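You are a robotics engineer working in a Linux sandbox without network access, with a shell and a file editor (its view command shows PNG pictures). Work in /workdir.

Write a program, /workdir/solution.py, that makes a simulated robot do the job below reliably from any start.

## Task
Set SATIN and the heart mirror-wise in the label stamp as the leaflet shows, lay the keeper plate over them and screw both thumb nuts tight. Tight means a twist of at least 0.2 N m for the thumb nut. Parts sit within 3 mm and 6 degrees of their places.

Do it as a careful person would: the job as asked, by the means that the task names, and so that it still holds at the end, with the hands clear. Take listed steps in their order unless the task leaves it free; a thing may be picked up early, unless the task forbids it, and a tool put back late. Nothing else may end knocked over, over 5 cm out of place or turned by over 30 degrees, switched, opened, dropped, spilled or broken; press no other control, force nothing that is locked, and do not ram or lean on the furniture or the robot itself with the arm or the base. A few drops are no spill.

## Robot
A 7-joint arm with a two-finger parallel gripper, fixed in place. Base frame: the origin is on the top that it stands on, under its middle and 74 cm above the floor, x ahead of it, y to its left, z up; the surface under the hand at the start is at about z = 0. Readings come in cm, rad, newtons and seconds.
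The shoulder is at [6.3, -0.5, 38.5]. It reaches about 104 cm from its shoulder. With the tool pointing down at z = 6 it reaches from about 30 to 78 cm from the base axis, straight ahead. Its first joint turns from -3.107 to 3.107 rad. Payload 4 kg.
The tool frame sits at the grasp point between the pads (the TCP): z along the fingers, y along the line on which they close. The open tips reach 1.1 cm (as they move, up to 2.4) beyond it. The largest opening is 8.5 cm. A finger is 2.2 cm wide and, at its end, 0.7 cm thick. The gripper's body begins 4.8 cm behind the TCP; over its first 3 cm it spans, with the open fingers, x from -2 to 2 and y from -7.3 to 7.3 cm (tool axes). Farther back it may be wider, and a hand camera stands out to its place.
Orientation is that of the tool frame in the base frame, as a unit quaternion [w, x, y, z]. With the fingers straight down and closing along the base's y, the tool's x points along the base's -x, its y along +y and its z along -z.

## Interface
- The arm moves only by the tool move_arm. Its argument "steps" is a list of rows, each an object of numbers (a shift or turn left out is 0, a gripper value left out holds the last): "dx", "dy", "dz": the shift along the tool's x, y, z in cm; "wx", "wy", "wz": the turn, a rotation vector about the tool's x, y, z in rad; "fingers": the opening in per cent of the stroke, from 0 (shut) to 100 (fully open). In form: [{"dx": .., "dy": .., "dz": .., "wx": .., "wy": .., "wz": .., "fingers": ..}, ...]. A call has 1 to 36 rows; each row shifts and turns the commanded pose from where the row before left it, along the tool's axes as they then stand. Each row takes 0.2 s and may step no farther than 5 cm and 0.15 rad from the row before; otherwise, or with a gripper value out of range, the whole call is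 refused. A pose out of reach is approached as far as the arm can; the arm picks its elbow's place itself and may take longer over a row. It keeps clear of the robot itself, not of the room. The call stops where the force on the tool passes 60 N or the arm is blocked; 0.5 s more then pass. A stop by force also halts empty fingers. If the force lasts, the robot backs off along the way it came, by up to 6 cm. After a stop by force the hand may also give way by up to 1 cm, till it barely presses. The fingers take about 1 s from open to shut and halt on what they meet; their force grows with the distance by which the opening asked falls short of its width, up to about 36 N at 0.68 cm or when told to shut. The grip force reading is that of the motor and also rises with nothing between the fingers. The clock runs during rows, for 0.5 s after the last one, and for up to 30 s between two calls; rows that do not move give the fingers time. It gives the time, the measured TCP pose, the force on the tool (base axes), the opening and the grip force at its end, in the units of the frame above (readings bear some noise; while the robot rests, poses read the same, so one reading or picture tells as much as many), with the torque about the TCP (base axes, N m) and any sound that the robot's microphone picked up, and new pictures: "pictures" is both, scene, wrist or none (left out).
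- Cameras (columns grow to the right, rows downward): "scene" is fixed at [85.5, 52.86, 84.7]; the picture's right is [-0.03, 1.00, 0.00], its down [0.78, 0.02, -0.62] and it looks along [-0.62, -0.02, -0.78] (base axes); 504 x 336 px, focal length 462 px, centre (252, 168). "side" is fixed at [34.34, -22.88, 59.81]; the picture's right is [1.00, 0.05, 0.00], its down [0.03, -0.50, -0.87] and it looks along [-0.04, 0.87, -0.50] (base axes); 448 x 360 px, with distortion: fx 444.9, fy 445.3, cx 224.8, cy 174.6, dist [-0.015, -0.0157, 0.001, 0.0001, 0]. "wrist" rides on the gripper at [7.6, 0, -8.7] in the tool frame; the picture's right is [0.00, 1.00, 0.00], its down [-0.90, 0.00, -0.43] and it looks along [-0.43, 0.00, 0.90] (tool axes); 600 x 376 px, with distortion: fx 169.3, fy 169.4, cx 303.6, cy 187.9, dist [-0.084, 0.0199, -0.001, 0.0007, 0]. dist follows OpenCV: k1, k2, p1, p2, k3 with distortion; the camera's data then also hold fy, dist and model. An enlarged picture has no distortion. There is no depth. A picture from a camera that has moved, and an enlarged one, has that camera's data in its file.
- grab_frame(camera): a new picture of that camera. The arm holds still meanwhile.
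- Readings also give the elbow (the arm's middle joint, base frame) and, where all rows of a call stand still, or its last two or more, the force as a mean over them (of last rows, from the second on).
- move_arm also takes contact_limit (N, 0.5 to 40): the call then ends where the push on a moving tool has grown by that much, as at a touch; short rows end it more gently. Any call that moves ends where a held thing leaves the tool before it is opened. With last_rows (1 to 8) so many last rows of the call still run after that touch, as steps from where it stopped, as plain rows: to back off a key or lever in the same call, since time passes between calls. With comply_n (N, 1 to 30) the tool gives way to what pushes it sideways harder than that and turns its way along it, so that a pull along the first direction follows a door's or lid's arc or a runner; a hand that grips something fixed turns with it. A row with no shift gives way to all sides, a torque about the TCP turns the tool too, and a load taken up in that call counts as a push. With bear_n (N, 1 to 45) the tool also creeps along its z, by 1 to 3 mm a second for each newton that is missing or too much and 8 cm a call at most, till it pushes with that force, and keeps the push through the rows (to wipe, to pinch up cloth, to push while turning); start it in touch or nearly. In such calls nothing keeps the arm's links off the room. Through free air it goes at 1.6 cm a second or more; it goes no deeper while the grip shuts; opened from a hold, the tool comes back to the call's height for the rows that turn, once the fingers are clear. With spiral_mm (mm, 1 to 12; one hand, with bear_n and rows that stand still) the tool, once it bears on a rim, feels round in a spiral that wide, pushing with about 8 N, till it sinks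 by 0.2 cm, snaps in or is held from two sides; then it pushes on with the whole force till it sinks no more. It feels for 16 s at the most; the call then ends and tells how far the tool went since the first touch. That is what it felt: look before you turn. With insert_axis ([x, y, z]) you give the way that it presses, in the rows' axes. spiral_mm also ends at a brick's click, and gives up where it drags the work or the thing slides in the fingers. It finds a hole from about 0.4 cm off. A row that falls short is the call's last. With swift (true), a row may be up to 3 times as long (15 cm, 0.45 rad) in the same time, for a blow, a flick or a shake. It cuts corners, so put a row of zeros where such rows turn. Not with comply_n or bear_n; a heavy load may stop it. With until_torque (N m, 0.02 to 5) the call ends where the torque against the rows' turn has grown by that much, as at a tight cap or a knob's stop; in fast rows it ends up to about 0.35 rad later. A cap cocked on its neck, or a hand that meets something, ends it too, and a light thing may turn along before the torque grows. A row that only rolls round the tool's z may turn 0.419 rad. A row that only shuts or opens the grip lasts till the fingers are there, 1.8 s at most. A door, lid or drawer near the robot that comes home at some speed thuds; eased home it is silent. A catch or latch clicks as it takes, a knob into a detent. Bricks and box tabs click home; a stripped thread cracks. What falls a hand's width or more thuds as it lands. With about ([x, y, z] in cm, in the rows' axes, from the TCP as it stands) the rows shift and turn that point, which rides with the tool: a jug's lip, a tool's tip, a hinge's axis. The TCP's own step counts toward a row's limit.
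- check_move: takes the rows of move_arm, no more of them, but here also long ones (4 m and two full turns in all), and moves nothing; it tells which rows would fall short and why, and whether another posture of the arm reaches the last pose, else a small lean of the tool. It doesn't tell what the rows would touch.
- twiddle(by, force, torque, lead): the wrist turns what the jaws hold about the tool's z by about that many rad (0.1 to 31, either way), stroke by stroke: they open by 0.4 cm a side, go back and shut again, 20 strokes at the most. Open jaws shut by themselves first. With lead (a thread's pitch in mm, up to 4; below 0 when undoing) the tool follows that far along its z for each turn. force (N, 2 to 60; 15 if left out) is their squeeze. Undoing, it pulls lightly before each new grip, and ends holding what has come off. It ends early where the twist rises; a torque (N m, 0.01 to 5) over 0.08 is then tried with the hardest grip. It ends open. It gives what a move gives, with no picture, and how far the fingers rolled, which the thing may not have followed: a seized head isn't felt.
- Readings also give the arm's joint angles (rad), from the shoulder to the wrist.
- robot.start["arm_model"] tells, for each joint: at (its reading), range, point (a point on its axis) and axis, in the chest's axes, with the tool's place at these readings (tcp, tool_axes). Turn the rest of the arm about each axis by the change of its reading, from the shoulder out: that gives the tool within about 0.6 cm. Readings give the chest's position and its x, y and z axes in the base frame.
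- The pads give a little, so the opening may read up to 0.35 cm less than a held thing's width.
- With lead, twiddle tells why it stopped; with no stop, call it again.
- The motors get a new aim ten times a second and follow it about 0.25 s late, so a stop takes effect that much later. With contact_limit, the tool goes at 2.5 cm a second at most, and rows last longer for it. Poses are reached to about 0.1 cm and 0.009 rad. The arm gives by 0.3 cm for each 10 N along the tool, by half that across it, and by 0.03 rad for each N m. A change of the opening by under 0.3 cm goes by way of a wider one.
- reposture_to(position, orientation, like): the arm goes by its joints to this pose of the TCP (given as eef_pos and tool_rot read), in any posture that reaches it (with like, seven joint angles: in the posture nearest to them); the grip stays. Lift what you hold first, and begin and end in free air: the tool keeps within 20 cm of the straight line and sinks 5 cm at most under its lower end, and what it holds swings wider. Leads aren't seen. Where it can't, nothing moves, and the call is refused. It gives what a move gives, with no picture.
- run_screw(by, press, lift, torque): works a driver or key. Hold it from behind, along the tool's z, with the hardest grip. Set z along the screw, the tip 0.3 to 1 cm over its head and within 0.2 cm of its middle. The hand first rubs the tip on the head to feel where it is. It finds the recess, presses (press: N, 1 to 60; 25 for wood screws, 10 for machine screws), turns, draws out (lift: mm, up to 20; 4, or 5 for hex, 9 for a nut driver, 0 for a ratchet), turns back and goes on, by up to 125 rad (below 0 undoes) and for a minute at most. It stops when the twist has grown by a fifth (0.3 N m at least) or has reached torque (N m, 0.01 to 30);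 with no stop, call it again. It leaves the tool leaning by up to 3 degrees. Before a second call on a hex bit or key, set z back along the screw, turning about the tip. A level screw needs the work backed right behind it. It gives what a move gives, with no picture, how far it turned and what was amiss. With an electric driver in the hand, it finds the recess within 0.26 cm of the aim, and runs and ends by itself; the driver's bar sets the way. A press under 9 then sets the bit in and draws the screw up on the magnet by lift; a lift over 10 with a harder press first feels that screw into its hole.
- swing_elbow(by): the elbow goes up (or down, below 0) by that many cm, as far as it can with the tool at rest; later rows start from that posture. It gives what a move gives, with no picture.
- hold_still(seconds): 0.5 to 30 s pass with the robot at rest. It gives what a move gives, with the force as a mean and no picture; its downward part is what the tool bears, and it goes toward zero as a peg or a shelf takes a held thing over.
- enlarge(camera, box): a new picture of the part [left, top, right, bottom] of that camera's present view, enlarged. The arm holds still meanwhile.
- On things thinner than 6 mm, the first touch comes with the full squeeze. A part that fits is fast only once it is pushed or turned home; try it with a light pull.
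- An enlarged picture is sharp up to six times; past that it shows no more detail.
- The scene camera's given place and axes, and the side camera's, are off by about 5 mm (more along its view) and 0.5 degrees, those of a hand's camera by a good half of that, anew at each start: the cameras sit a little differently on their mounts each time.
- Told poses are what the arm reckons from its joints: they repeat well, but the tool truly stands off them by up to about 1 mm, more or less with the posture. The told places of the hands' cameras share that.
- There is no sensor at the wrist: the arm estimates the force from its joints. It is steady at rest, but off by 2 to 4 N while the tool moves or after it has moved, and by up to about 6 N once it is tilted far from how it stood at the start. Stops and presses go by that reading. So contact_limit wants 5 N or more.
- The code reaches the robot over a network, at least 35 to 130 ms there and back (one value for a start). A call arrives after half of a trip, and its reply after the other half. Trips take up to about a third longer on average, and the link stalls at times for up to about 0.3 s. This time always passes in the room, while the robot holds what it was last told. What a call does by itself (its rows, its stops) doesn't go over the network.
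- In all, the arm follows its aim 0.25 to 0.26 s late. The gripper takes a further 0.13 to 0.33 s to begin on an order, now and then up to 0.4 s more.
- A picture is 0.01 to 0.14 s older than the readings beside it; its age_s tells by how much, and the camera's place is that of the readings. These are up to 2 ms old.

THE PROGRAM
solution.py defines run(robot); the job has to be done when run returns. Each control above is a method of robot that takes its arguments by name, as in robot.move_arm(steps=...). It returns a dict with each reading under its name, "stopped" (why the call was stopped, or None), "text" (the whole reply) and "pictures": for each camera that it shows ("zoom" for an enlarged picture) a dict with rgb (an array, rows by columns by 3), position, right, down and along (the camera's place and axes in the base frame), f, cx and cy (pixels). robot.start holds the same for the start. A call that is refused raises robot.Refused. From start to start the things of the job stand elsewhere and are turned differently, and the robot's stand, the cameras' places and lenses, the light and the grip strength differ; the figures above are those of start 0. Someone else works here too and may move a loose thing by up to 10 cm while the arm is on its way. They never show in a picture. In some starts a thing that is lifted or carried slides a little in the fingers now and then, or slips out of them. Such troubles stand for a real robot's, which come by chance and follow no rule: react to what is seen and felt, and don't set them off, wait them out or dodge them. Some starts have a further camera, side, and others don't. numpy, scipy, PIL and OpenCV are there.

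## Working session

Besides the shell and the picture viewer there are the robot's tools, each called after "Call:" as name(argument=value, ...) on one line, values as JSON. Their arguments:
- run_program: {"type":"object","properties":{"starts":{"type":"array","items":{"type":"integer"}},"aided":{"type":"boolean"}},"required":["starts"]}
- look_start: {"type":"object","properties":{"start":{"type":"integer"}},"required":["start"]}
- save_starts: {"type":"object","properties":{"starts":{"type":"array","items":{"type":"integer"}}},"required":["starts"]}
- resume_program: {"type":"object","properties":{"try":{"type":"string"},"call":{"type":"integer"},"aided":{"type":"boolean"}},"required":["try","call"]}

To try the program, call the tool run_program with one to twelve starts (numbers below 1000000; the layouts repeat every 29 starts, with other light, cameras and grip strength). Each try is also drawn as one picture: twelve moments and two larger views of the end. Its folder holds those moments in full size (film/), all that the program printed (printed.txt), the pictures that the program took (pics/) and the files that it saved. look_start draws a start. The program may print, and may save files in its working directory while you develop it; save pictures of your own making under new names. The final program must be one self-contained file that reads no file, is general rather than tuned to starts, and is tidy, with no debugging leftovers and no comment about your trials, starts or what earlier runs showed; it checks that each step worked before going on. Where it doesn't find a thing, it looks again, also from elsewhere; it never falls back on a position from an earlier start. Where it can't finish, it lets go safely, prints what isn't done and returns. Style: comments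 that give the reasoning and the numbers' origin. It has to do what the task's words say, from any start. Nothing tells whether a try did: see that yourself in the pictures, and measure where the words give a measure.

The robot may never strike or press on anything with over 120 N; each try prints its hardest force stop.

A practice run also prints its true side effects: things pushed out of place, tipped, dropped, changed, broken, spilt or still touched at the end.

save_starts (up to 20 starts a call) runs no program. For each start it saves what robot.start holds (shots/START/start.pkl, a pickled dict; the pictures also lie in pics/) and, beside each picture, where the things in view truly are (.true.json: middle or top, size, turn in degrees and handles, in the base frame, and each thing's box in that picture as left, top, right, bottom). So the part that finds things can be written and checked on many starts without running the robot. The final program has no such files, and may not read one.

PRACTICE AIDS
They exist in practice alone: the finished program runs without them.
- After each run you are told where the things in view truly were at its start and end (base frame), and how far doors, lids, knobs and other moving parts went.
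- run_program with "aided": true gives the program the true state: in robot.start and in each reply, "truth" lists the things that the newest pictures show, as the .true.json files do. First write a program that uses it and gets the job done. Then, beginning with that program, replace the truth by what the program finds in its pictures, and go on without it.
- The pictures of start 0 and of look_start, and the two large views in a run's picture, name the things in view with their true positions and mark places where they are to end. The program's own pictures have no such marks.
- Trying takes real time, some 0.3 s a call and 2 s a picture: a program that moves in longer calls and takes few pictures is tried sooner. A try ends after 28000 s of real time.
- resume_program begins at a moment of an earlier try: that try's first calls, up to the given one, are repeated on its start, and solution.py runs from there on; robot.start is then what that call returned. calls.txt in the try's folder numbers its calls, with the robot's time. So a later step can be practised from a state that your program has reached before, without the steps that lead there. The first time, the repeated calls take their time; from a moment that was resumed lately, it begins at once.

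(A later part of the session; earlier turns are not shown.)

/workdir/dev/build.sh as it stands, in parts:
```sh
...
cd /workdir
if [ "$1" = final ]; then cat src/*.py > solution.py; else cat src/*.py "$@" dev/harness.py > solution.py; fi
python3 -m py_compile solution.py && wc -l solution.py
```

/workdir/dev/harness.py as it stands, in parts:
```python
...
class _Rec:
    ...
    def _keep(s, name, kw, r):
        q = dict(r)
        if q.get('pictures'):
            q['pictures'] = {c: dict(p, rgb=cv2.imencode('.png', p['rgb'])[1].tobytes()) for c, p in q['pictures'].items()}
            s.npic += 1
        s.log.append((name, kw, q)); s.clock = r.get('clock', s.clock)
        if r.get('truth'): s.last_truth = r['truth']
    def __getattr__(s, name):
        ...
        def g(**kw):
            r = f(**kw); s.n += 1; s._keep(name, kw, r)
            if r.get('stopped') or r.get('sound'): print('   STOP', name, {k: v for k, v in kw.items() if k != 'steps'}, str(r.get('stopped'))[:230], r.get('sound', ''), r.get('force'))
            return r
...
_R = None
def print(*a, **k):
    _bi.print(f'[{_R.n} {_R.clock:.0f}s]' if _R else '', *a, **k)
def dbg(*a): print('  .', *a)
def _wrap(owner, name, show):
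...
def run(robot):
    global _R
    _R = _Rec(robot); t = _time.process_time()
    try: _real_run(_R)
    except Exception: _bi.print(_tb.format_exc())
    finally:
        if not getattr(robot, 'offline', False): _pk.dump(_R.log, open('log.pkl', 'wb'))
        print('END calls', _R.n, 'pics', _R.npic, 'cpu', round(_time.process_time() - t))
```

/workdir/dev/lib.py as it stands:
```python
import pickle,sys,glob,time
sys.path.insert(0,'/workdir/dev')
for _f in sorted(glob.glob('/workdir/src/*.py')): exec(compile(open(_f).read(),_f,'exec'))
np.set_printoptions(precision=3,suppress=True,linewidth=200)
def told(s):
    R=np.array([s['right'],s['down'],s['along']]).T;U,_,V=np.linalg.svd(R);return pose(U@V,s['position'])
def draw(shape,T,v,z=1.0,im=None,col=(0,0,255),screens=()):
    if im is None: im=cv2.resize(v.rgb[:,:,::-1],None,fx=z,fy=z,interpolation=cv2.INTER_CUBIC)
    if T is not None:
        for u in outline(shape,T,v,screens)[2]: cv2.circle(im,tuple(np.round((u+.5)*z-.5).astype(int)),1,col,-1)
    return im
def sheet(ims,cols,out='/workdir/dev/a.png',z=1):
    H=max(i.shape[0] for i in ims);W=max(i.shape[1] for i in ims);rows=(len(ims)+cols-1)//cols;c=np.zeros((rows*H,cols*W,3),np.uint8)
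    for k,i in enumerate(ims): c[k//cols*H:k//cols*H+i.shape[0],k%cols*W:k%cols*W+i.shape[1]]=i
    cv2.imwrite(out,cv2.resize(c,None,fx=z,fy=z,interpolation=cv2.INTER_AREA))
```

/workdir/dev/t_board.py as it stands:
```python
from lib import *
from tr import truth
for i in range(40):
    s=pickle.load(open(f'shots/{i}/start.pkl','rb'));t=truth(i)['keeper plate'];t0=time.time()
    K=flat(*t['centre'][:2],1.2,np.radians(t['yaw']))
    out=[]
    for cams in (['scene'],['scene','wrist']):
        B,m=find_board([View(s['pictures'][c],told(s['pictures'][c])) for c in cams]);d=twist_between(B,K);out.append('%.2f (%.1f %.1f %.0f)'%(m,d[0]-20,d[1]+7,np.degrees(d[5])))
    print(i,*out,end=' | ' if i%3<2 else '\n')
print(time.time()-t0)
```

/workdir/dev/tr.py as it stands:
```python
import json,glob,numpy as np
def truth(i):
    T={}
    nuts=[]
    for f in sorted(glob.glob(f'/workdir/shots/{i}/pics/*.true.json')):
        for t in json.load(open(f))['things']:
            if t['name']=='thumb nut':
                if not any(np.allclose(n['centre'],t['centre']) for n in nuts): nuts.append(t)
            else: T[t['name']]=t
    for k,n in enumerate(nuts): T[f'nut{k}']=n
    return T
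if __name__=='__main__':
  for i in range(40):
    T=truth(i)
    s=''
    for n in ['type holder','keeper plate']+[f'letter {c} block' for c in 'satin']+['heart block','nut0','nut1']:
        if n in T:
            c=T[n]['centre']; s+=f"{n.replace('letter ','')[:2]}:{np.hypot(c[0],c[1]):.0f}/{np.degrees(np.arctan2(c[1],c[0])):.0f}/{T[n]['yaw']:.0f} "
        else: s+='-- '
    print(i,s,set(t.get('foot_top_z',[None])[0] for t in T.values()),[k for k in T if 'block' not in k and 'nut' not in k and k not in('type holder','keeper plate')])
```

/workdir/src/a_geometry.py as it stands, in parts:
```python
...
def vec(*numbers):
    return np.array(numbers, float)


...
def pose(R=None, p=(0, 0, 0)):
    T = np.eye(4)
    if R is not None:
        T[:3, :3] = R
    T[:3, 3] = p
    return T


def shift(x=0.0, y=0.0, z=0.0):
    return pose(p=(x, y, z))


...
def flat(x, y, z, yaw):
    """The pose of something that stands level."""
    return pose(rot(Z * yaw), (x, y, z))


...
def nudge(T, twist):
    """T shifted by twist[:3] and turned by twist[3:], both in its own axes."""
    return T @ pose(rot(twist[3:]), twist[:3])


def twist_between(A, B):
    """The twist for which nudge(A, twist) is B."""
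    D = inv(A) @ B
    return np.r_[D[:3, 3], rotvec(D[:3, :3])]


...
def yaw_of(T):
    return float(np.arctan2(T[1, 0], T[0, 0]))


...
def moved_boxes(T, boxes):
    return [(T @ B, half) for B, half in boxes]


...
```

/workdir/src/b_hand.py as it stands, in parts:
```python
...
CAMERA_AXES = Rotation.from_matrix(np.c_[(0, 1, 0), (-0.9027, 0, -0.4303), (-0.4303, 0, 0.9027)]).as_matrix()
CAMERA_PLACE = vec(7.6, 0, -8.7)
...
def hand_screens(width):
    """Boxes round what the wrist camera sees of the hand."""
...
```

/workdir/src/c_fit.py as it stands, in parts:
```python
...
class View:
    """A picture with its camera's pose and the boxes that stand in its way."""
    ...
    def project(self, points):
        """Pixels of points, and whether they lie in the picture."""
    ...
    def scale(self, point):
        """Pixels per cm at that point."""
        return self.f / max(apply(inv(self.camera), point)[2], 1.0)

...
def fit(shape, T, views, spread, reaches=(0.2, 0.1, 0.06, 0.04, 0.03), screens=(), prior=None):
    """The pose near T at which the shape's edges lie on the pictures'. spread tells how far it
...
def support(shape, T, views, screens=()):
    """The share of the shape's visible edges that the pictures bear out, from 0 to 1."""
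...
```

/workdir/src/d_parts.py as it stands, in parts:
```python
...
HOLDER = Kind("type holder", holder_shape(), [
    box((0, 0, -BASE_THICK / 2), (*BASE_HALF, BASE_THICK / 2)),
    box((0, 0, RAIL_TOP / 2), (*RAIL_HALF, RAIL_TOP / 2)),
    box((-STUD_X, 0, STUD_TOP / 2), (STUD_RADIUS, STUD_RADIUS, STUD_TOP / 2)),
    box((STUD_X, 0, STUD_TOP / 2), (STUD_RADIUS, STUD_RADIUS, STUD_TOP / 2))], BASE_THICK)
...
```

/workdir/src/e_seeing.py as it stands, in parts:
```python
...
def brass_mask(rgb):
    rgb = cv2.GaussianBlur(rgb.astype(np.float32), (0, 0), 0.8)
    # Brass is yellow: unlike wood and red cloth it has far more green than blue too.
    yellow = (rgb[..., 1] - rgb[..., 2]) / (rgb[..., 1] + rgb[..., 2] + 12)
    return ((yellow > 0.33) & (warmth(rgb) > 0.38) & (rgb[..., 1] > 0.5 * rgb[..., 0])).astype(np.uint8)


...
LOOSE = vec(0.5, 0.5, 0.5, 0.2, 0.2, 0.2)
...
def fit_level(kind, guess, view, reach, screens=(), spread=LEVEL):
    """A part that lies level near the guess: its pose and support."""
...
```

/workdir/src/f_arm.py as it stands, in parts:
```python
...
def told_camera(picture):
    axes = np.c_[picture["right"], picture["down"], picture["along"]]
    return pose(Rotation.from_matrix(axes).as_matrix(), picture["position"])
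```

```bash
cd /workdir; python3 - <<'E'
s=open('dev/harness.py').read()
s=s.replace('''def print(*a, **k):
    _bi.print(f'[{_R.n} {_R.clock:.0f}s]' if _R else '', *a, **k)
def dbg(*a): print('  .', *a)''','''_TXT = []
def dbg(*a):
    _TXT.append((f'[{_R.n} {_R.clock:.0f}s] ' if _R else '') + ' '.join(map(str, a)))
def print(*a):
    dbg('PRINT', *a); _bi.print(f'[{_R.n}]', ' '.join(map(str, a))[:150])''')
s=s.replace("print('   STOP'","dbg('   STOP'")
s=s.replace("except Exception: _bi.print(_tb.format_exc())","except Exception: dbg(_tb.format_exc()); _bi.print(_tb.format_exc()[-250:])")
s=s.replace("""        print('END calls', _R.n, 'pics', _R.npic, 'cpu', round(_time.process_time() - t))""","""        dbg('END calls', _R.n, 'pics', _R.npic, 'cpu', round(_time.process_time() - t))
        open('dbg.txt', 'w').write('\\n'.join(_TXT) + '\\n')""")
open('dev/harness.py','w').write(s)
E
cat >> dev/lib.py <<'E'
import re,json,os
def load(run,mount=None):
    """list of (call index, View, truth) for wrist pictures of a run"""
    L=pickle.load(open(f'/workdir/runs/{run}/log.pkl','rb'));out=[];last=L[0][2]
    if mount is None:
        mount=pose(CAMERA_AXES,CAMERA_PLACE)
        for f in ('dbg.txt','printed.txt'):
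            f=f'/workdir/runs/{run}/{f}'
            m=os.path.exists(f) and re.search(r'calibrate \[(.*?)\]',open(f).read())
            if m: mount=nudge(mount,np.array(m.group(1).split(),float));break
    for i,(name,kw,r) in enumerate(L):
        if 'eef_pos' in r: last=r
        if name in('enlarge','grab_frame'):
            p=dict(list(r['pictures'].values())[0]);p['rgb']=cv2.imdecode(np.frombuffer(p['rgb'],np.uint8),1)
            tool=pose(told_camera(p)[:3,:3]@CAMERA_AXES.T,last['eef_pos'])
            v=View(p,tool@mount,moved_boxes(tool,hand_screens(last['grip_width'])));v.tool=tool;v.i=i;v.truth=r.get('truth');v.load=[];out.append(v)
    return out
def crop(v,P,rad,size=150,im=None):
    u=v.project(np.array(P,float))[0];h=rad*v.scale(np.array(P,float));k=size/(2*h)
    return cv2.warpAffine(v.rgb[:,:,::-1] if im is None else im,np.array([[k,0,size/2-k*u[0]],[0,k,size/2-k*u[1]]]),(size,size),flags=cv2.INTER_CUBIC)
E
ls runs/009_start0 | head; cat > /tmp/c.py <<'E'
exec(open('/workdir/dev/lib.py').read())
ims=[]
for st in (0,1,12,20,26,18):
    V=load(f'009_start{st}');n=0
    for v in V:
        for t in v.truth:
            if 'block' in t['name'] and v.scale(np.array(t['centre']))>38 and np.linalg.norm(v.project(np.array(t['centre']))[0]-(300,188))<100 and n<8:
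                ims.append(crop(v,t['centre'],2.3));n+=1
    ims+=[ims[0]*0]*(8-n)
sheet(ims,8)
E
python3 /tmp/c.py; grep -h -E "calibrate|print|examine type" runs/009_*/printed.txt | cut -c1-200
```

```text
calls.txt
film
film.png
pics
printed.txt
solution.py
[18 30s]   .    calibrate [-0.267 -0.262 -0.266  0.003  0.004  0.006] [29.61 44.16  2.37] yaw 48.1 tilt 0.1
[18 30s]   .    print 0.81
[18 30s]   .    print 13.04
[18 30s]   . examine type holder [29.8 44.3  2.4] -> type holder [29.61 44.16  2.37] yaw -131.9 tilt 0.1 | true type holder off [ 0.02  0.06 -0.05] yaw -132.0 tilt 0
[18 32s]   .    calibrate [ 0.078 -0.11  -0.146 -0.     0.004 -0.007] [34.86  7.4   2.15] yaw -43.7 tilt 1.2
[18 32s]   .    print 0.68
[18 32s]   .    print 6.06
[18 32s]   . examine type holder [35.   7.7  2.4] -> type holder [34.86  7.4   2.15] yaw 136.3 tilt 1.2 | true type holder off [ 0.04  0.01 -0.17] yaw 136.0 tilt 1
[18 30s]   .    calibrate [ 0.118  0.007 -0.112  0.008 -0.005  0.003] [49.47 15.48  2.48] yaw 83.0 tilt 0.3
[18 30s]   .    print 7.48
[18 30s]   .    print 0.76
[18 30s]   . examine type holder [49.4 15.3  2.4] -> type holder [49.47 15.48  2.48] yaw 83.0 tilt 0.3 | true type holder off [-0.03  0.07  0.05] yaw 83.0 tilt 0
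[18 30s]   .    calibrate [ 0.365 -0.133 -0.005 -0.    -0.002 -0.001] [56.1  -2.28  2.42] yaw -38.6 tilt 0.1
[18 30s]   .    print 9.98
[18 30s]   .    print 0.66
[18 30s]   . examine type holder [56.  -2.3  2.4] -> type holder [56.1  -2.28  2.42] yaw -38.6 tilt 0.1 | true type holder off [ 0.1  -0.08 -0.01] yaw -39.0 tilt 0
[18 30s]   .    calibrate [-0.07  -0.198 -0.273  0.001 -0.     0.001] [40.5  26.9   2.79] yaw 106.5 tilt 0.1
[18 30s]   .    print 12.06
[18 30s]   .    print 0.44
[18 30s]   . examine type holder [40.7 26.7  2.4] -> type holder [40.5  26.9   2.79] yaw 106.5 tilt 0.1 | true type holder off [-0.   -0.    0.36] yaw 107.0 tilt 0
[18 29s]   .    calibrate [ 0.262  0.255  0.107  0.008 -0.009  0.025] [64.13 -7.38  2.79] yaw 111.9 tilt 0.3
[18 29s]   .    print 0.64
[18 29s]   .    print 8.87
[18 29s]   . examine type holder [63.8 -7.3  2.4] -> type holder [64.13 -7.38  2.79] yaw -68.1 tilt 0.3 | true type holder off [ 0.13 -0.18  0.36] yaw -67.0 tilt 0
[18 31s]   .    calibrate [-0.5   -0.257  0.005  0.008  0.011 -0.022] [69.33 27.95  2.43] yaw 45.5 tilt 0.2
[18 31s]   .    print 8.33
[18 31s]   .    print 0.82
[18 31s]   . examine type holder [68.8 27.6  2.4] -> type holder [69.33 27.95  2.43] yaw 45.5 tilt 0.2 | true type holder off [0.13 0.35 0.01] yaw 44.0 tilt 0
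[18 28s]   .    calibrate [ 0.023 -0.194 -0.021  0.006  0.006 -0.009] [36.83 56.    2.47] yaw 97.0 tilt 0.0
[18 28s]   .    print 0.59
[18 28s]   .    print 7.0
[18 28s]   . examine type holder [36.9 55.6  2.4] -> type holder [36.83 56.    2.47] yaw -83.0 tilt 0.0 | true type holder off [-0.07  0.19  0.04] yaw -83.0 tilt 0
[18 30s]   .    calibrate [-0.322  0.041 -0.021  0.002  0.01  -0.002] [56.23  9.99  2.85] yaw 115.0 tilt 1.0
[18 30s]   .    print 0.37
[18 30s]   .    print 3.95
[18 30s]   . examine type holder [56.2 10.1  2.4] -> type holder [56.23  9.99  2.85] yaw -65.0 tilt 1.0 | true type holder off [-0.07 -0.03  0.52] yaw -65.0 tilt 2
[18 31s]   .    calibrate [-0.384 -0.395 -0.186  0.003  0.008 -0.002] [40.45 44.41  2.75] yaw -0.9 tilt 0.3
[18 31s]   .    print 0.56
[18 31s]   .    print 5.61
[18 31s]   . examine type holder [40.9 44.7  2.4] -> type holder [40.45 44.41  2.75] yaw 179.1 tilt 0.3 | true type holder off [-0.05  0.12  0.33] yaw 179.0 tilt 0
[18 31s]   .    calibrate [-0.263  0.023 -0.3    0.005  0.007 -0.005] [35.93 15.92  2.35] yaw 18.2 tilt 0.2
[18 31s]   .    print 0.54
[18 31s]   .    print 5.18
[18 31s]   . examine type holder [36.2 15.9  2.4] -> type holder [35.93 15.92  2.35] yaw -161.8 tilt 0.2 | true type holder off [ 0.02  0.02 -0.07] yaw -162.0 tilt 0
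[18 34s]   .    calibrate [ 0.182 -0.012 -0.194  0.003 -0.002 -0.001] [40.09  9.56  2.61] yaw -25.1 tilt 0.2
[18 34s]   .    print 0.61
[18 34s]   .    print 3.45
[18 34s]   . examine type holder [40.2  9.5  2.4] -> type holder [40.09  9.56  2.61] yaw 154.9 tilt 0.2 | true type holder off [-0.01  0.06  0.19] yaw 155.0 tilt 0Traceback (most recent call last):
  File "/tmp/c.py", line 4, in <module>
    V=load(f'009_start{st}');n=0
  File "<string>", line 19, in load
FileNotFoundError: [Errno 2] No such file or directory: '/workdir/runs/009_start0/log.pkl'
```

View /workdir/dev/a.png

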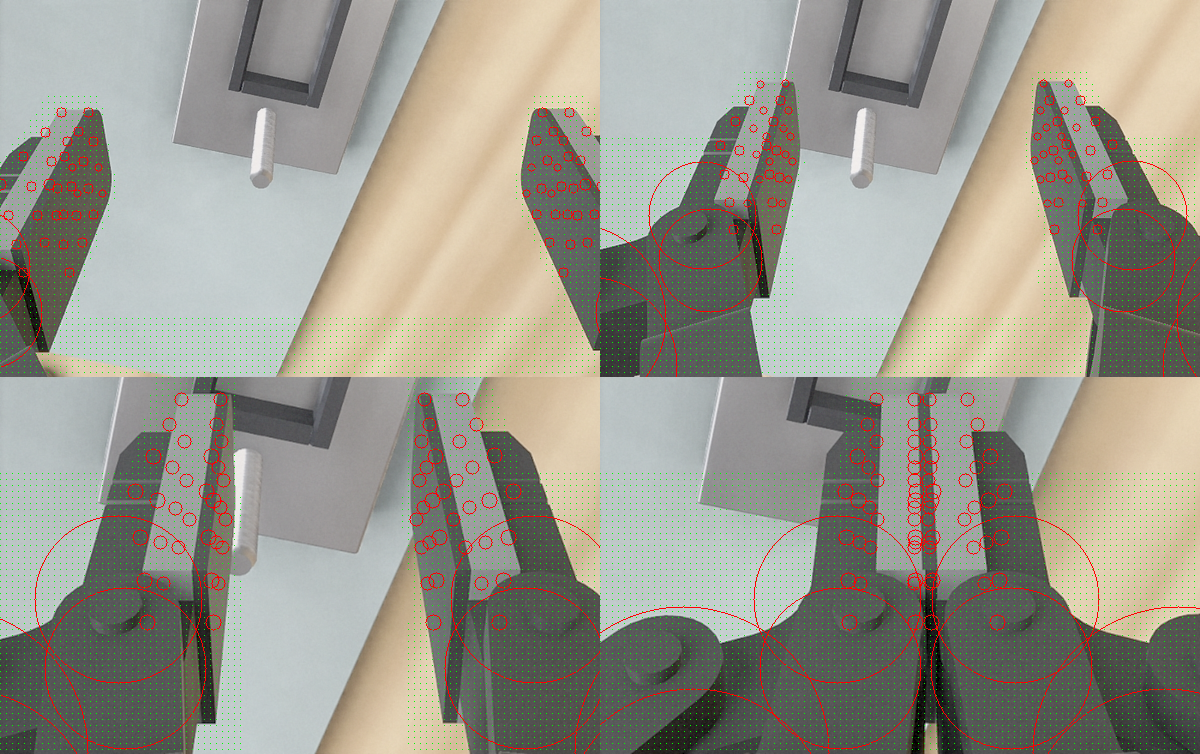

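```bash
cd /workdir; ls runs/009_start0/pics | head -8; ls runs/009_start0/pics | wc -l;  ls runs/009_start1/pics | wc -l; ls -la runs/007_start25/ runs/007_start6; cat runs/009_start0/pics/$(ls runs/009_start0/pics | grep json | sed -n 5p); tail -3 runs/009_start0/calls.txt; ls runs/009_start0/film
```

```text
000_scene.json
000_scene.png
000_side.json
000_side.png
000_wrist.json
000_wrist.png
002_zoom.json
002_zoom.png
88
134
runs/007_start25/:
total 11544
drwxr-xr-x  4 agent agent     4096 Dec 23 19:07 .
drwxr-xr-x 24 agent agent     4096 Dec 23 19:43 ..
-rw-r--r--  1 agent agent     1045 Jan  1  1970 calls.txt
drwxr-xr-x  2 agent agent     4096 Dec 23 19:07 film
-rw-r--r--  1 agent agent  1569108 Jan  1  1970 film.png
drwxr-xr-x  2 agent agent     4096 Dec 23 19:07 pics
-rw-r--r--  1 agent agent      304 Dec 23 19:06 printed.txt
-rw-r--r--  1 agent agent 10215081 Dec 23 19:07 shots.pkl
-rw-r--r--  1 agent agent     6150 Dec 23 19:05 solution.py

runs/007_start6:
total 17676
drwxr-xr-x  4 agent agent     4096 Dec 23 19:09 .
drwxr-xr-x 24 agent agent     4096 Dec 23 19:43 ..
-rw-r--r--  1 agent agent     1617 Jan  1  1970 calls.txt
drwxr-xr-x  2 agent agent     4096 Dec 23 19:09 film
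-rw-r--r--  1 agent agent  1720501 Jan  1  1970 film.png
drwxr-xr-x  2 agent agent     4096 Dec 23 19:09 pics
-rw-r--r--  1 agent agent        0 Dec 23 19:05 printed.txt
-rw-r--r--  1 agent agent 16344567 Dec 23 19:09 shots.pkl
-rw-r--r--  1 agent agent     6150 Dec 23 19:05 solution.py
{"position": [15.29, 34.02, 35.13], "right": [0.0317, 0.9995, 0.0013], "down": [0.9008, -0.0291, 0.4332], "along": [0.433, -0.0126, -0.9013], "f": 309.3, "cx": 302.1, "cy": 351.8, "age_s": 0.128}80 157.6 s enlarge
81 160.7 s move_arm
82 160.8 s enlarge
00_0s.png
01_12s.png
02_24s.png
03_40s.png
04_53s.png
05_78s.png
06_85s.png
07_100s.png
08_114s.png
09_127s.png
10_147s.png
11_161s.png
```

```bash
cd /workdir; python3 - <<'E'
s=open('dev/harness.py').read()
s=s.replace("dict(p, rgb=cv2.imencode('.png', p['rgb'])[1].tobytes())","dict(p, rgb=None)")
open('dev/harness.py','w').write(s)
s=open('dev/lib.py').read()
i=s.index('def load(');j=s.index('def crop')
s=s[:i]+'''from tr import truth
def load(run,mount=None):
    d=f'/workdir/runs/{run}';st=int(run.split('start')[1]);out=[]
    if mount is None:
        mount=pose(CAMERA_AXES,CAMERA_PLACE)
        for f in ('dbg.txt','printed.txt'):
            m=os.path.exists(f'{d}/{f}') and re.search(r'calibrate \\[(.*?)\\]',open(f'{d}/{f}').read())
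            if m: mount=nudge(mount,np.array(m.group(1).split(),float));break
    L=pickle.load(open(d+'/log.pkl','rb')) if os.path.exists(d+'/log.pkl') else None
    s0=L[0][2] if L else pickle.load(open(f'/workdir/shots/{st}/start.pkl','rb'))
    c=told_camera(s0['pictures']['wrist']);off=c[:3,3]-c[:3,:3]@CAMERA_AXES.T@CAMERA_PLACE-s0['eef_pos']
    for f in sorted(glob.glob(d+'/pics/*_zoom.png')+glob.glob(d+'/pics/*_wrist.png')):
        i=int(os.path.basename(f).split('_')[0])
        if i==0: continue
        p=json.load(open(f[:-3]+'json'));p['rgb']=cv2.imread(f)[:,:,::-1]
        c=told_camera(p);R=c[:3,:3]@CAMERA_AXES.T;tool=pose(R,c[:3,3]-R@CAMERA_PLACE-off);w=8.5
        if L:
            last=[r for _,_,r in L[:i+1] if 'eef_pos' in r][-1];w=last['grip_width'];tool[:3,3]=last['eef_pos']
        v=View(p,tool@mount,moved_boxes(tool,hand_screens(w)));v.tool=tool;v.i=i;v.load=[]
        v.truth=L[i][2].get('truth') if L else list(truth(st).values());out.append(v)
    return out
'''+s[j:]
open('dev/lib.py','w').write(s)
E
python3 /tmp/c.py
```

```text
(no output)
```

View /workdir/dev/a.png

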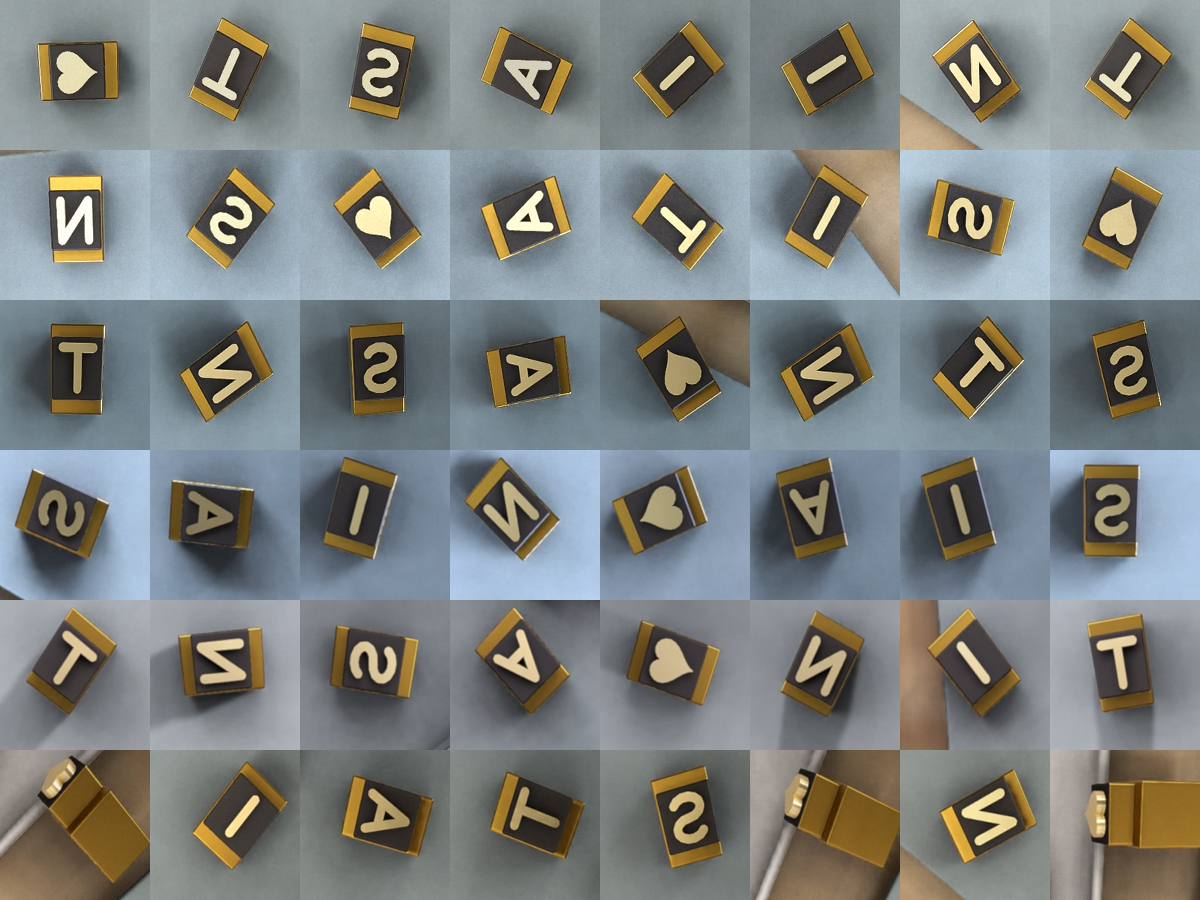

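```bash
cd /workdir; cat > /tmp/c.py <<'E'
exec(open('/workdir/dev/lib.py').read())
ims=[]
for st in (5,10,13,18,23,25):
    V=load(f'009_start{st}');n=0
    for v in V:
        for t in v.truth:
            if 'block' in t['name'] and t['tilt']>20 and v.scale(np.array(t['centre']))>25 and np.linalg.norm(v.project(np.array(t['centre']))[0]-(300,188))<100 and n<4:
                ims.append(crop(v,t['centre'],3.3));ims.append(crop(v,t['centre'],3.3,im=np.dstack([255*brass_mask(v.rgb)]*3)));n+=1
    ims+=[ims[0]*0]*(8-2*n)
sheet(ims,8)
E
python3 /tmp/c.py
```

```text
(no output)
```

View /workdir/dev/a.png

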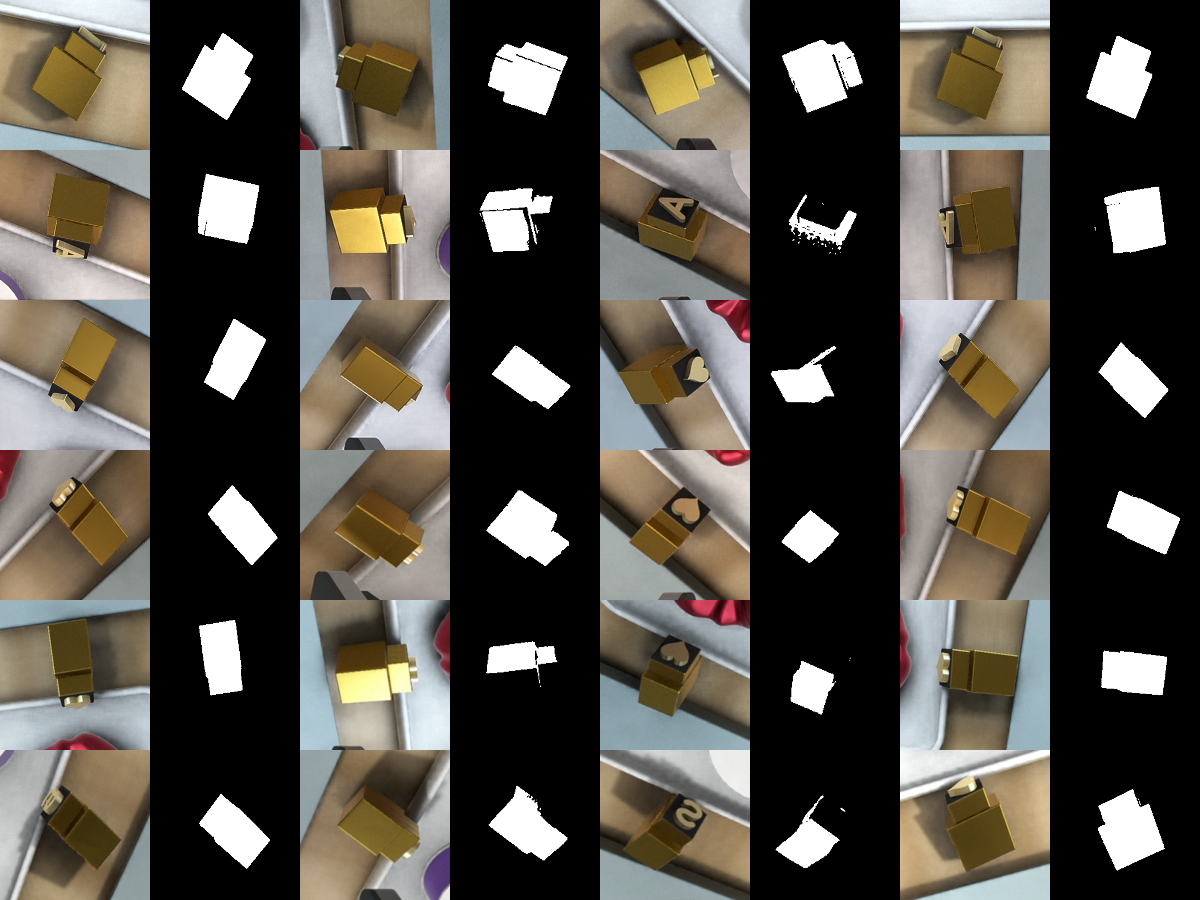

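```bash
cd /workdir; cat > /tmp/c.py <<'E'
exec(open('/workdir/dev/lib.py').read())
ims=[]
M=pose(CAMERA_AXES,CAMERA_PLACE)
for st in (13,18,20):
    V=load(f'009_start{st}',M);t=truth(st)['type holder'];H=flat(*t['centre'][:2],2.4,np.radians(t['yaw']))
    for v in V[6:9]:
        T,m=fit_level(HOLDER,H,v,1.5,spread=LOOSE);print(st,v.i,twist_between(H,T),round(m,2),v.tool[:3,2],round(yaw_of(v.tool),2))
        ims.append(draw(HOLDER.shape,T,v))
sheet(ims,3,z=0.8)
E
python3 /tmp/c.py
```

```text
13 18 [-0.453 -0.422 -0.016 -0.027  0.01  -0.011] 0.61 [ 0.21   0.202 -0.957] 1.98
13 20 [-0.318  0.223 -0.07   0.044  0.026  0.009] 0.75 [-0.247 -0.163 -0.955] 1.99
13 23 [ 0.176  0.18   0.161 -0.004 -0.006 -0.007] 0.79 [ 0.137  0.056 -0.989] -0.58
18 18 [-0.16   0.655  0.114  0.027  0.013  0.012] 0.61 [ 0.289 -0.07  -0.955] -0.23
18 20 [ 0.443 -0.08   0.138 -0.036 -0.015  0.012] 0.61 [ 0.002 -0.004 -1.   ] 0.16
18 22 [-0.123  0.235  0.535 -0.012 -0.013  0.006] 0.79 [ 0.152  0.002 -0.988] 1.24
20 18 [ 0.161 -0.477  0.032 -0.026 -0.01   0.011] 0.59 [ 0.124  0.081 -0.989] 1.57
20 20 [-0.369  0.555  0.034  0.04  -0.001  0.004] 0.58 [-0.001  0.002 -1.   ] -0.52
20 23 [-0.242  0.14   0.139  0.002  0.007 -0.001] 0.7 [ 0.138  0.055 -0.989] -0.45
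```

View /workdir/dev/a.png

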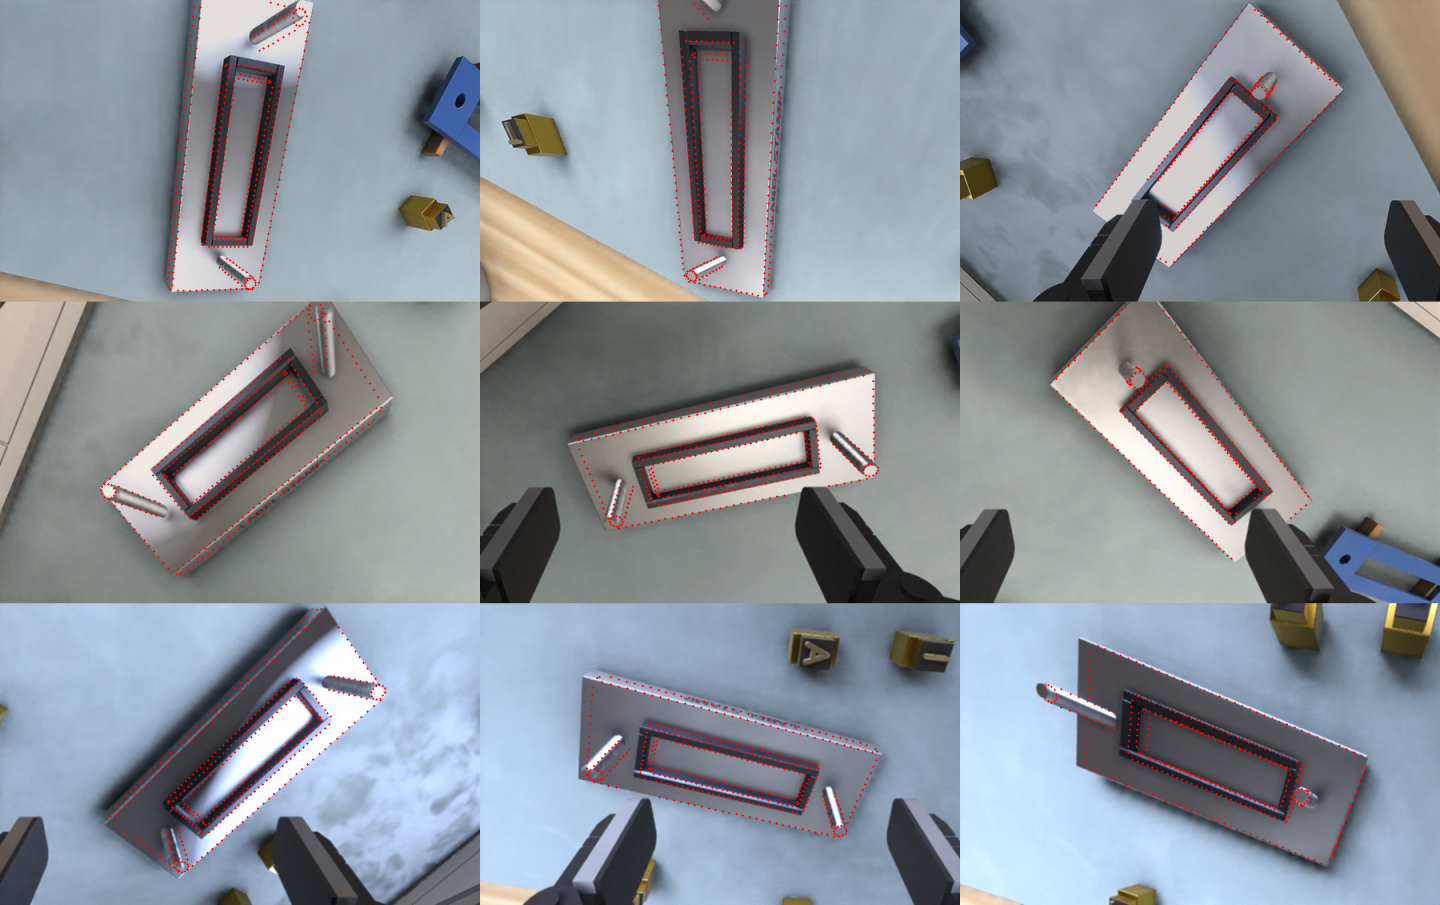

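```bash
cd /workdir; cat > /tmp/c.py <<'E'
import sys;sys.path.insert(0,'dev')
from tr import truth
for i in range(40):
    T=truth(i);print(i,[T[n]['size'] for n in ('type holder','keeper plate','letter s block','letter i block','heart block','nut0') if n in T])
E
python3 /tmp/c.py
```

```text
0 [[18.0, 7.0, 5.4], [17.2, 4.6, 0.5], [1.6, 2.4, 3.0], [1.6, 2.4, 3.0], [1.6, 2.4, 3.0], [2.6, 2.6, 1.6]]
1 [[18.0, 7.0, 5.4], [17.2, 4.6, 0.5], [1.6, 2.4, 3.0], [1.6, 2.4, 3.0], [1.6, 2.4, 3.0], [2.6, 2.6, 1.6]]
2 [[18.0, 7.0, 5.4], [17.2, 4.6, 0.5], [1.6, 2.4, 3.0], [1.6, 2.4, 3.0], [1.6, 2.4, 3.0], [2.6, 2.6, 1.6]]
3 [[18.0, 7.0, 5.4], [17.2, 4.6, 0.5], [1.6, 2.4, 3.0], [1.6, 2.4, 3.0], [1.6, 2.4, 3.0], [2.6, 2.6, 1.6]]
4 [[18.0, 7.0, 5.4], [17.2, 4.6, 0.5], [1.6, 2.4, 3.0], [1.6, 2.4, 3.0], [1.6, 2.4, 3.0], [2.6, 2.6, 1.6]]
5 [[18.0, 7.0, 5.4], [17.2, 4.6, 0.5], [1.6, 2.4, 3.0], [1.6, 2.4, 3.0], [1.6, 2.4, 3.0], [2.6, 2.6, 1.6]]
6 [[18.0, 7.0, 5.4], [17.2, 4.6, 0.5], [1.6, 2.4, 3.0], [1.6, 2.4, 3.0], [1.6, 2.4, 3.0], [2.6, 2.6, 1.6]]
7 [[18.0, 7.0, 5.4], [17.2, 4.6, 0.5], [1.6, 2.4, 3.0], [1.6, 2.4, 3.0], [1.6, 2.4, 3.0], [2.6, 2.6, 1.6]]
8 [[18.0, 7.0, 5.4], [17.2, 4.6, 0.5], [1.6, 2.4, 3.0], [1.6, 2.4, 3.0], [1.6, 2.4, 3.0], [2.6, 2.6, 1.6]]
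9 [[18.0, 7.0, 5.4], [17.2, 4.6, 0.5], [1.6, 2.4, 3.0], [1.6, 2.4, 3.0], [1.6, 2.4, 3.0], [2.6, 2.6, 1.6]]
10 [[18.0, 7.0, 5.4], [17.2, 4.6, 0.5], [1.6, 2.4, 3.0], [1.6, 2.4, 3.0], [1.6, 2.4, 3.0], [2.6, 2.6, 1.6]]
11 [[18.0, 7.0, 5.4], [17.2, 4.6, 0.5], [1.6, 2.4, 3.0], [1.6, 2.4, 3.0], [1.6, 2.4, 3.0], [2.6, 2.6, 1.6]]
12 [[18.0, 7.0, 5.4], [17.2, 4.6, 0.5], [1.6, 2.4, 3.0], [1.6, 2.4, 3.0], [1.6, 2.4, 3.0], [2.6, 2.6, 1.6]]
13 [[18.0, 7.0, 5.4], [17.2, 4.6, 0.5], [1.6, 2.4, 3.0], [1.6, 2.4, 3.0], [1.6, 2.4, 3.0], [2.6, 2.6, 1.6]]
14 [[18.0, 7.0, 5.4], [17.2, 4.6, 0.5], [1.6, 2.4, 3.0], [1.6, 2.4, 3.0], [1.6, 2.4, 3.0], [2.6, 2.6, 1.6]]
15 [[18.0, 7.0, 5.4], [17.2, 4.6, 0.5], [1.6, 2.4, 3.0], [1.6, 2.4, 3.0], [1.6, 2.4, 3.0], [2.6, 2.6, 1.6]]
16 [[18.0, 7.0, 5.4], [17.2, 4.6, 0.5], [1.6, 2.4, 3.0], [1.6, 2.4, 3.0], [1.6, 2.4, 3.0], [2.6, 2.6, 1.6]]
17 [[18.0, 7.0, 5.4], [17.2, 4.6, 0.5], [1.6, 2.4, 3.0], [1.6, 2.4, 3.0], [1.6, 2.4, 3.0], [2.6, 2.6, 1.6]]
18 [[18.0, 7.0, 5.4], [17.2, 4.6, 0.5], [1.6, 2.4, 3.0], [1.6, 2.4, 3.0], [1.6, 2.4, 3.0], [2.6, 2.6, 1.6]]
19 [[18.0, 7.0, 5.4], [17.2, 4.6, 0.5], [1.6, 2.4, 3.0], [1.6, 2.4, 3.0], [1.6, 2.4, 3.0], [2.6, 2.6, 1.6]]
20 [[18.0, 7.0, 5.4], [17.2, 4.6, 0.5], [1.6, 2.4, 3.0], [1.6, 2.4, 3.0], [1.6, 2.4, 3.0], [2.6, 2.6, 1.6]]
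21 [[18.0, 7.0, 5.4], [17.2, 4.6, 0.5], [1.6, 2.4, 3.0], [1.6, 2.4, 3.0], [1.6, 2.4, 3.0], [2.6, 2.6, 1.6]]
22 [[18.0, 7.0, 5.4], [17.2, 4.6, 0.5], [1.6, 2.4, 3.0], [1.6, 2.4, 3.0], [1.6, 2.4, 3.0], [2.6, 2.6, 1.6]]
23 [[18.0, 7.0, 5.4], [17.2, 4.6, 0.5], [1.6, 2.4, 3.0], [1.6, 2.4, 3.0], [1.6, 2.4, 3.0], [2.6, 2.6, 1.6]]
24 [[18.0, 7.0, 5.4], [17.2, 4.6, 0.5], [1.6, 2.4, 3.0], [1.6, 2.4, 3.0], [1.6, 2.4, 3.0], [2.6, 2.6, 1.6]]
25 [[18.0, 7.0, 5.4], [17.2, 4.6, 0.5], [1.6, 2.4, 3.0], [1.6, 2.4, 3.0], [1.6, 2.4, 3.0], [2.6, 2.6, 1.6]]
26 [[18.0, 7.0, 5.4], [17.2, 4.6, 0.5], [1.6, 2.4, 3.0], [1.6, 2.4, 3.0], [1.6, 2.4, 3.0], [2.6, 2.6, 1.6]]
27 [[18.0, 7.0, 5.4], [17.2, 4.6, 0.5], [1.6, 2.4, 3.0], [1.6, 2.4, 3.0], [1.6, 2.4, 3.0], [2.6, 2.6, 1.6]]
28 [[18.0, 7.0, 5.4], [17.2, 4.6, 0.5], [1.6, 2.4, 3.0], [1.6, 2.4, 3.0], [1.6, 2.4, 3.0], [2.6, 2.6, 1.6]]
29 [[18.0, 7.0, 5.4], [17.2, 4.6, 0.5], [1.6, 2.4, 3.0], [1.6, 2.4, 3.0], [1.6, 2.4, 3.0], [2.6, 2.6, 1.6]]
30 [[18.0, 7.0, 5.4], [17.2, 4.6, 0.5], [1.6, 2.4, 3.0], [1.6, 2.4, 3.0], [1.6, 2.4, 3.0], [2.6, 2.6, 1.6]]
31 [[18.0, 7.0, 5.4], [17.2, 4.6, 0.5], [1.6, 2.4, 3.0], [1.6, 2.4, 3.0], [1.6, 2.4, 3.0], [2.6, 2.6, 1.6]]
32 [[18.0, 7.0, 5.4], [17.2, 4.6, 0.5], [1.6, 2.4, 3.0], [1.6, 2.4, 3.0], [1.6, 2.4, 3.0], [2.6, 2.6, 1.6]]
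33 [[18.0, 7.0, 5.4], [17.2, 4.6, 0.5], [1.6, 2.4, 3.0], [1.6, 2.4, 3.0], [1.6, 2.4, 3.0], [2.6, 2.6, 1.6]]
34 [[18.0, 7.0, 5.4], [17.2, 4.6, 0.5], [1.6, 2.4, 3.0], [1.6, 2.4, 3.0], [1.6, 2.4, 3.0], [2.6, 2.6, 1.6]]
35 [[18.0, 7.0, 5.4], [17.2, 4.6, 0.5], [1.6, 2.4, 3.0], [1.6, 2.4, 3.0], [1.6, 2.4, 3.0], [2.6, 2.6, 1.6]]
36 [[18.0, 7.0, 5.4], [17.2, 4.6, 0.5], [1.6, 2.4, 3.0], [1.6, 2.4, 3.0], [1.6, 2.4, 3.0], [2.6, 2.6, 1.6]]
37 [[18.0, 7.0, 5.4], [17.2, 4.6, 0.5], [1.6, 2.4, 3.0], [1.6, 2.4, 3.0], [1.6, 2.4, 3.0], [2.6, 2.6, 1.6]]
38 [[18.0, 7.0, 5.4], [17.2, 4.6, 0.5], [1.6, 2.4, 3.0], [1.6, 2.4, 3.0], [1.6, 2.4, 3.0], [2.6, 2.6, 1.6]]
39 [[18.0, 7.0, 5.4], [17.2, 4.6, 0.5], [1.6, 2.4, 3.0], [1.6, 2.4, 3.0], [1.6, 2.4, 3.0], [2.6, 2.6, 1.6]]
```

```bash
cd /workdir; cat > /tmp/c.py <<'E'
exec(open('/workdir/dev/lib.py').read())
ims=[]
M=pose(CAMERA_AXES,CAMERA_PLACE)
for st in (13,18,20,26,5,0,12):
    V=load(f'009_start{st}',M);t=truth(st)['type holder'];H=flat(*t['centre'][:2],2.4,np.radians(t['yaw']))
    for v in V[6:9]:
        best=(None,0)
        for dz in (-0.3,0,0.3,0.6,0.9):
            T,m=fit_level(HOLDER,H@shift(z=dz),v,1.5,spread=vec(.5,.5,.5,.01,.01,.1))
            T=fit(HOLDER.shape,T,[v],LOOSE,(0.1,0.06,0.05,0.05));m=support(HOLDER.shape,T,[v])
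            if m>best[1]: best=(T,m)
        T,m=best
        print(st,v.i,twist_between(H,T),round(m,2),'in cam',v.camera[:3,:3].T@(T[:3,3]-H[:3,3]))
        ims.append(draw(HOLDER.shape,T,v))
sheet(ims[:9],3,z=0.8)
E
python3 /tmp/c.py
```

```text
13 18 [-0.226 -0.163  0.494 -0.004 -0.    -0.003] 0.79 in cam [ 0.274  0.368 -0.334]
13 20 [-0.125 -0.113  0.496  0.002  0.004 -0.006] 0.83 in cam [-0.051  0.36  -0.377]
13 23 [ 0.175  0.179  0.157 -0.004 -0.002 -0.007] 0.79 in cam [ 0.004  0.289 -0.061]
18 18 [ 0.113  0.185  0.852 -0.    -0.009  0.003] 0.77 in cam [-0.018 -0.093 -0.874]
18 20 [ 0.216  0.296  0.734 -0.001 -0.001  0.002] 0.8 in cam [ 0.142  0.008 -0.809]
18 22 [-0.154  0.258  0.712 -0.005 -0.005  0.004] 0.83 in cam [ 0.188 -0.001 -0.749]
20 18 [-0.039 -0.069  0.607 -0.013  0.006  0.001] 0.75 in cam [ 0.096  0.283 -0.534]
20 20 [-0.153  0.112  0.688  0.019 -0.007  0.   ] 0.72 in cam [ 0.115  0.433 -0.555]
20 23 [-0.215  0.121  0.759  0.004  0.004  0.001] 0.78 in cam [ 0.074  0.438 -0.663]
26 18 [-0.184  0.227  0.742  0.02   0.001 -0.002] 0.66 in cam [ 0.252  0.457 -0.603]
26 20 [-0.047  0.3    0.518  0.007 -0.001 -0.004] 0.62 in cam [ 0.238  0.297 -0.465]
26 23 [-0.374  0.007  0.657  0.001  0.006 -0.006] 0.83 in cam [ 0.368  0.462 -0.472]
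5 17 [ 0.154  0.101  0.104 -0.003  0.011  0.002] 0.76 in cam [-0.178  0.088 -0.073]
5 20 [-0.109 -0.227  0.123 -0.001 -0.006 -0.003] 0.78 in cam [-0.236  0.148 -0.031]
5 23 [-0.076  0.069 -0.022  0.003  0.012 -0.   ] 0.85 in cam [-0.018  0.083  0.062]
0 18 [-0.143  0.391 -0.158 -0.004 -0.015 -0.001] 0.8 in cam [0.266 0.221 0.28 ]
0 20 [ 0.283 -0.28  -0.185 -0.     0.     0.006] 0.74 in cam [0.095 0.304 0.302]
0 23 [ 0.102 -0.345 -0.247 -0.011  0.007  0.006] 0.83 in cam [0.073 0.221 0.369]
12 18 [-0.162 -0.133  0.068  0.003 -0.014  0.015] 0.8 in cam [-0.186  0.117 -0.019]
12 20 [-0.121  0.259  0.086 -0.006 -0.015 -0.002] 0.77 in cam [-0.286  0.021 -0.083]
12 23 [-0.112  0.164  0.15   0.005 -0.006  0.005] 0.77 in cam [-0.179 -0.025 -0.17 ]
```

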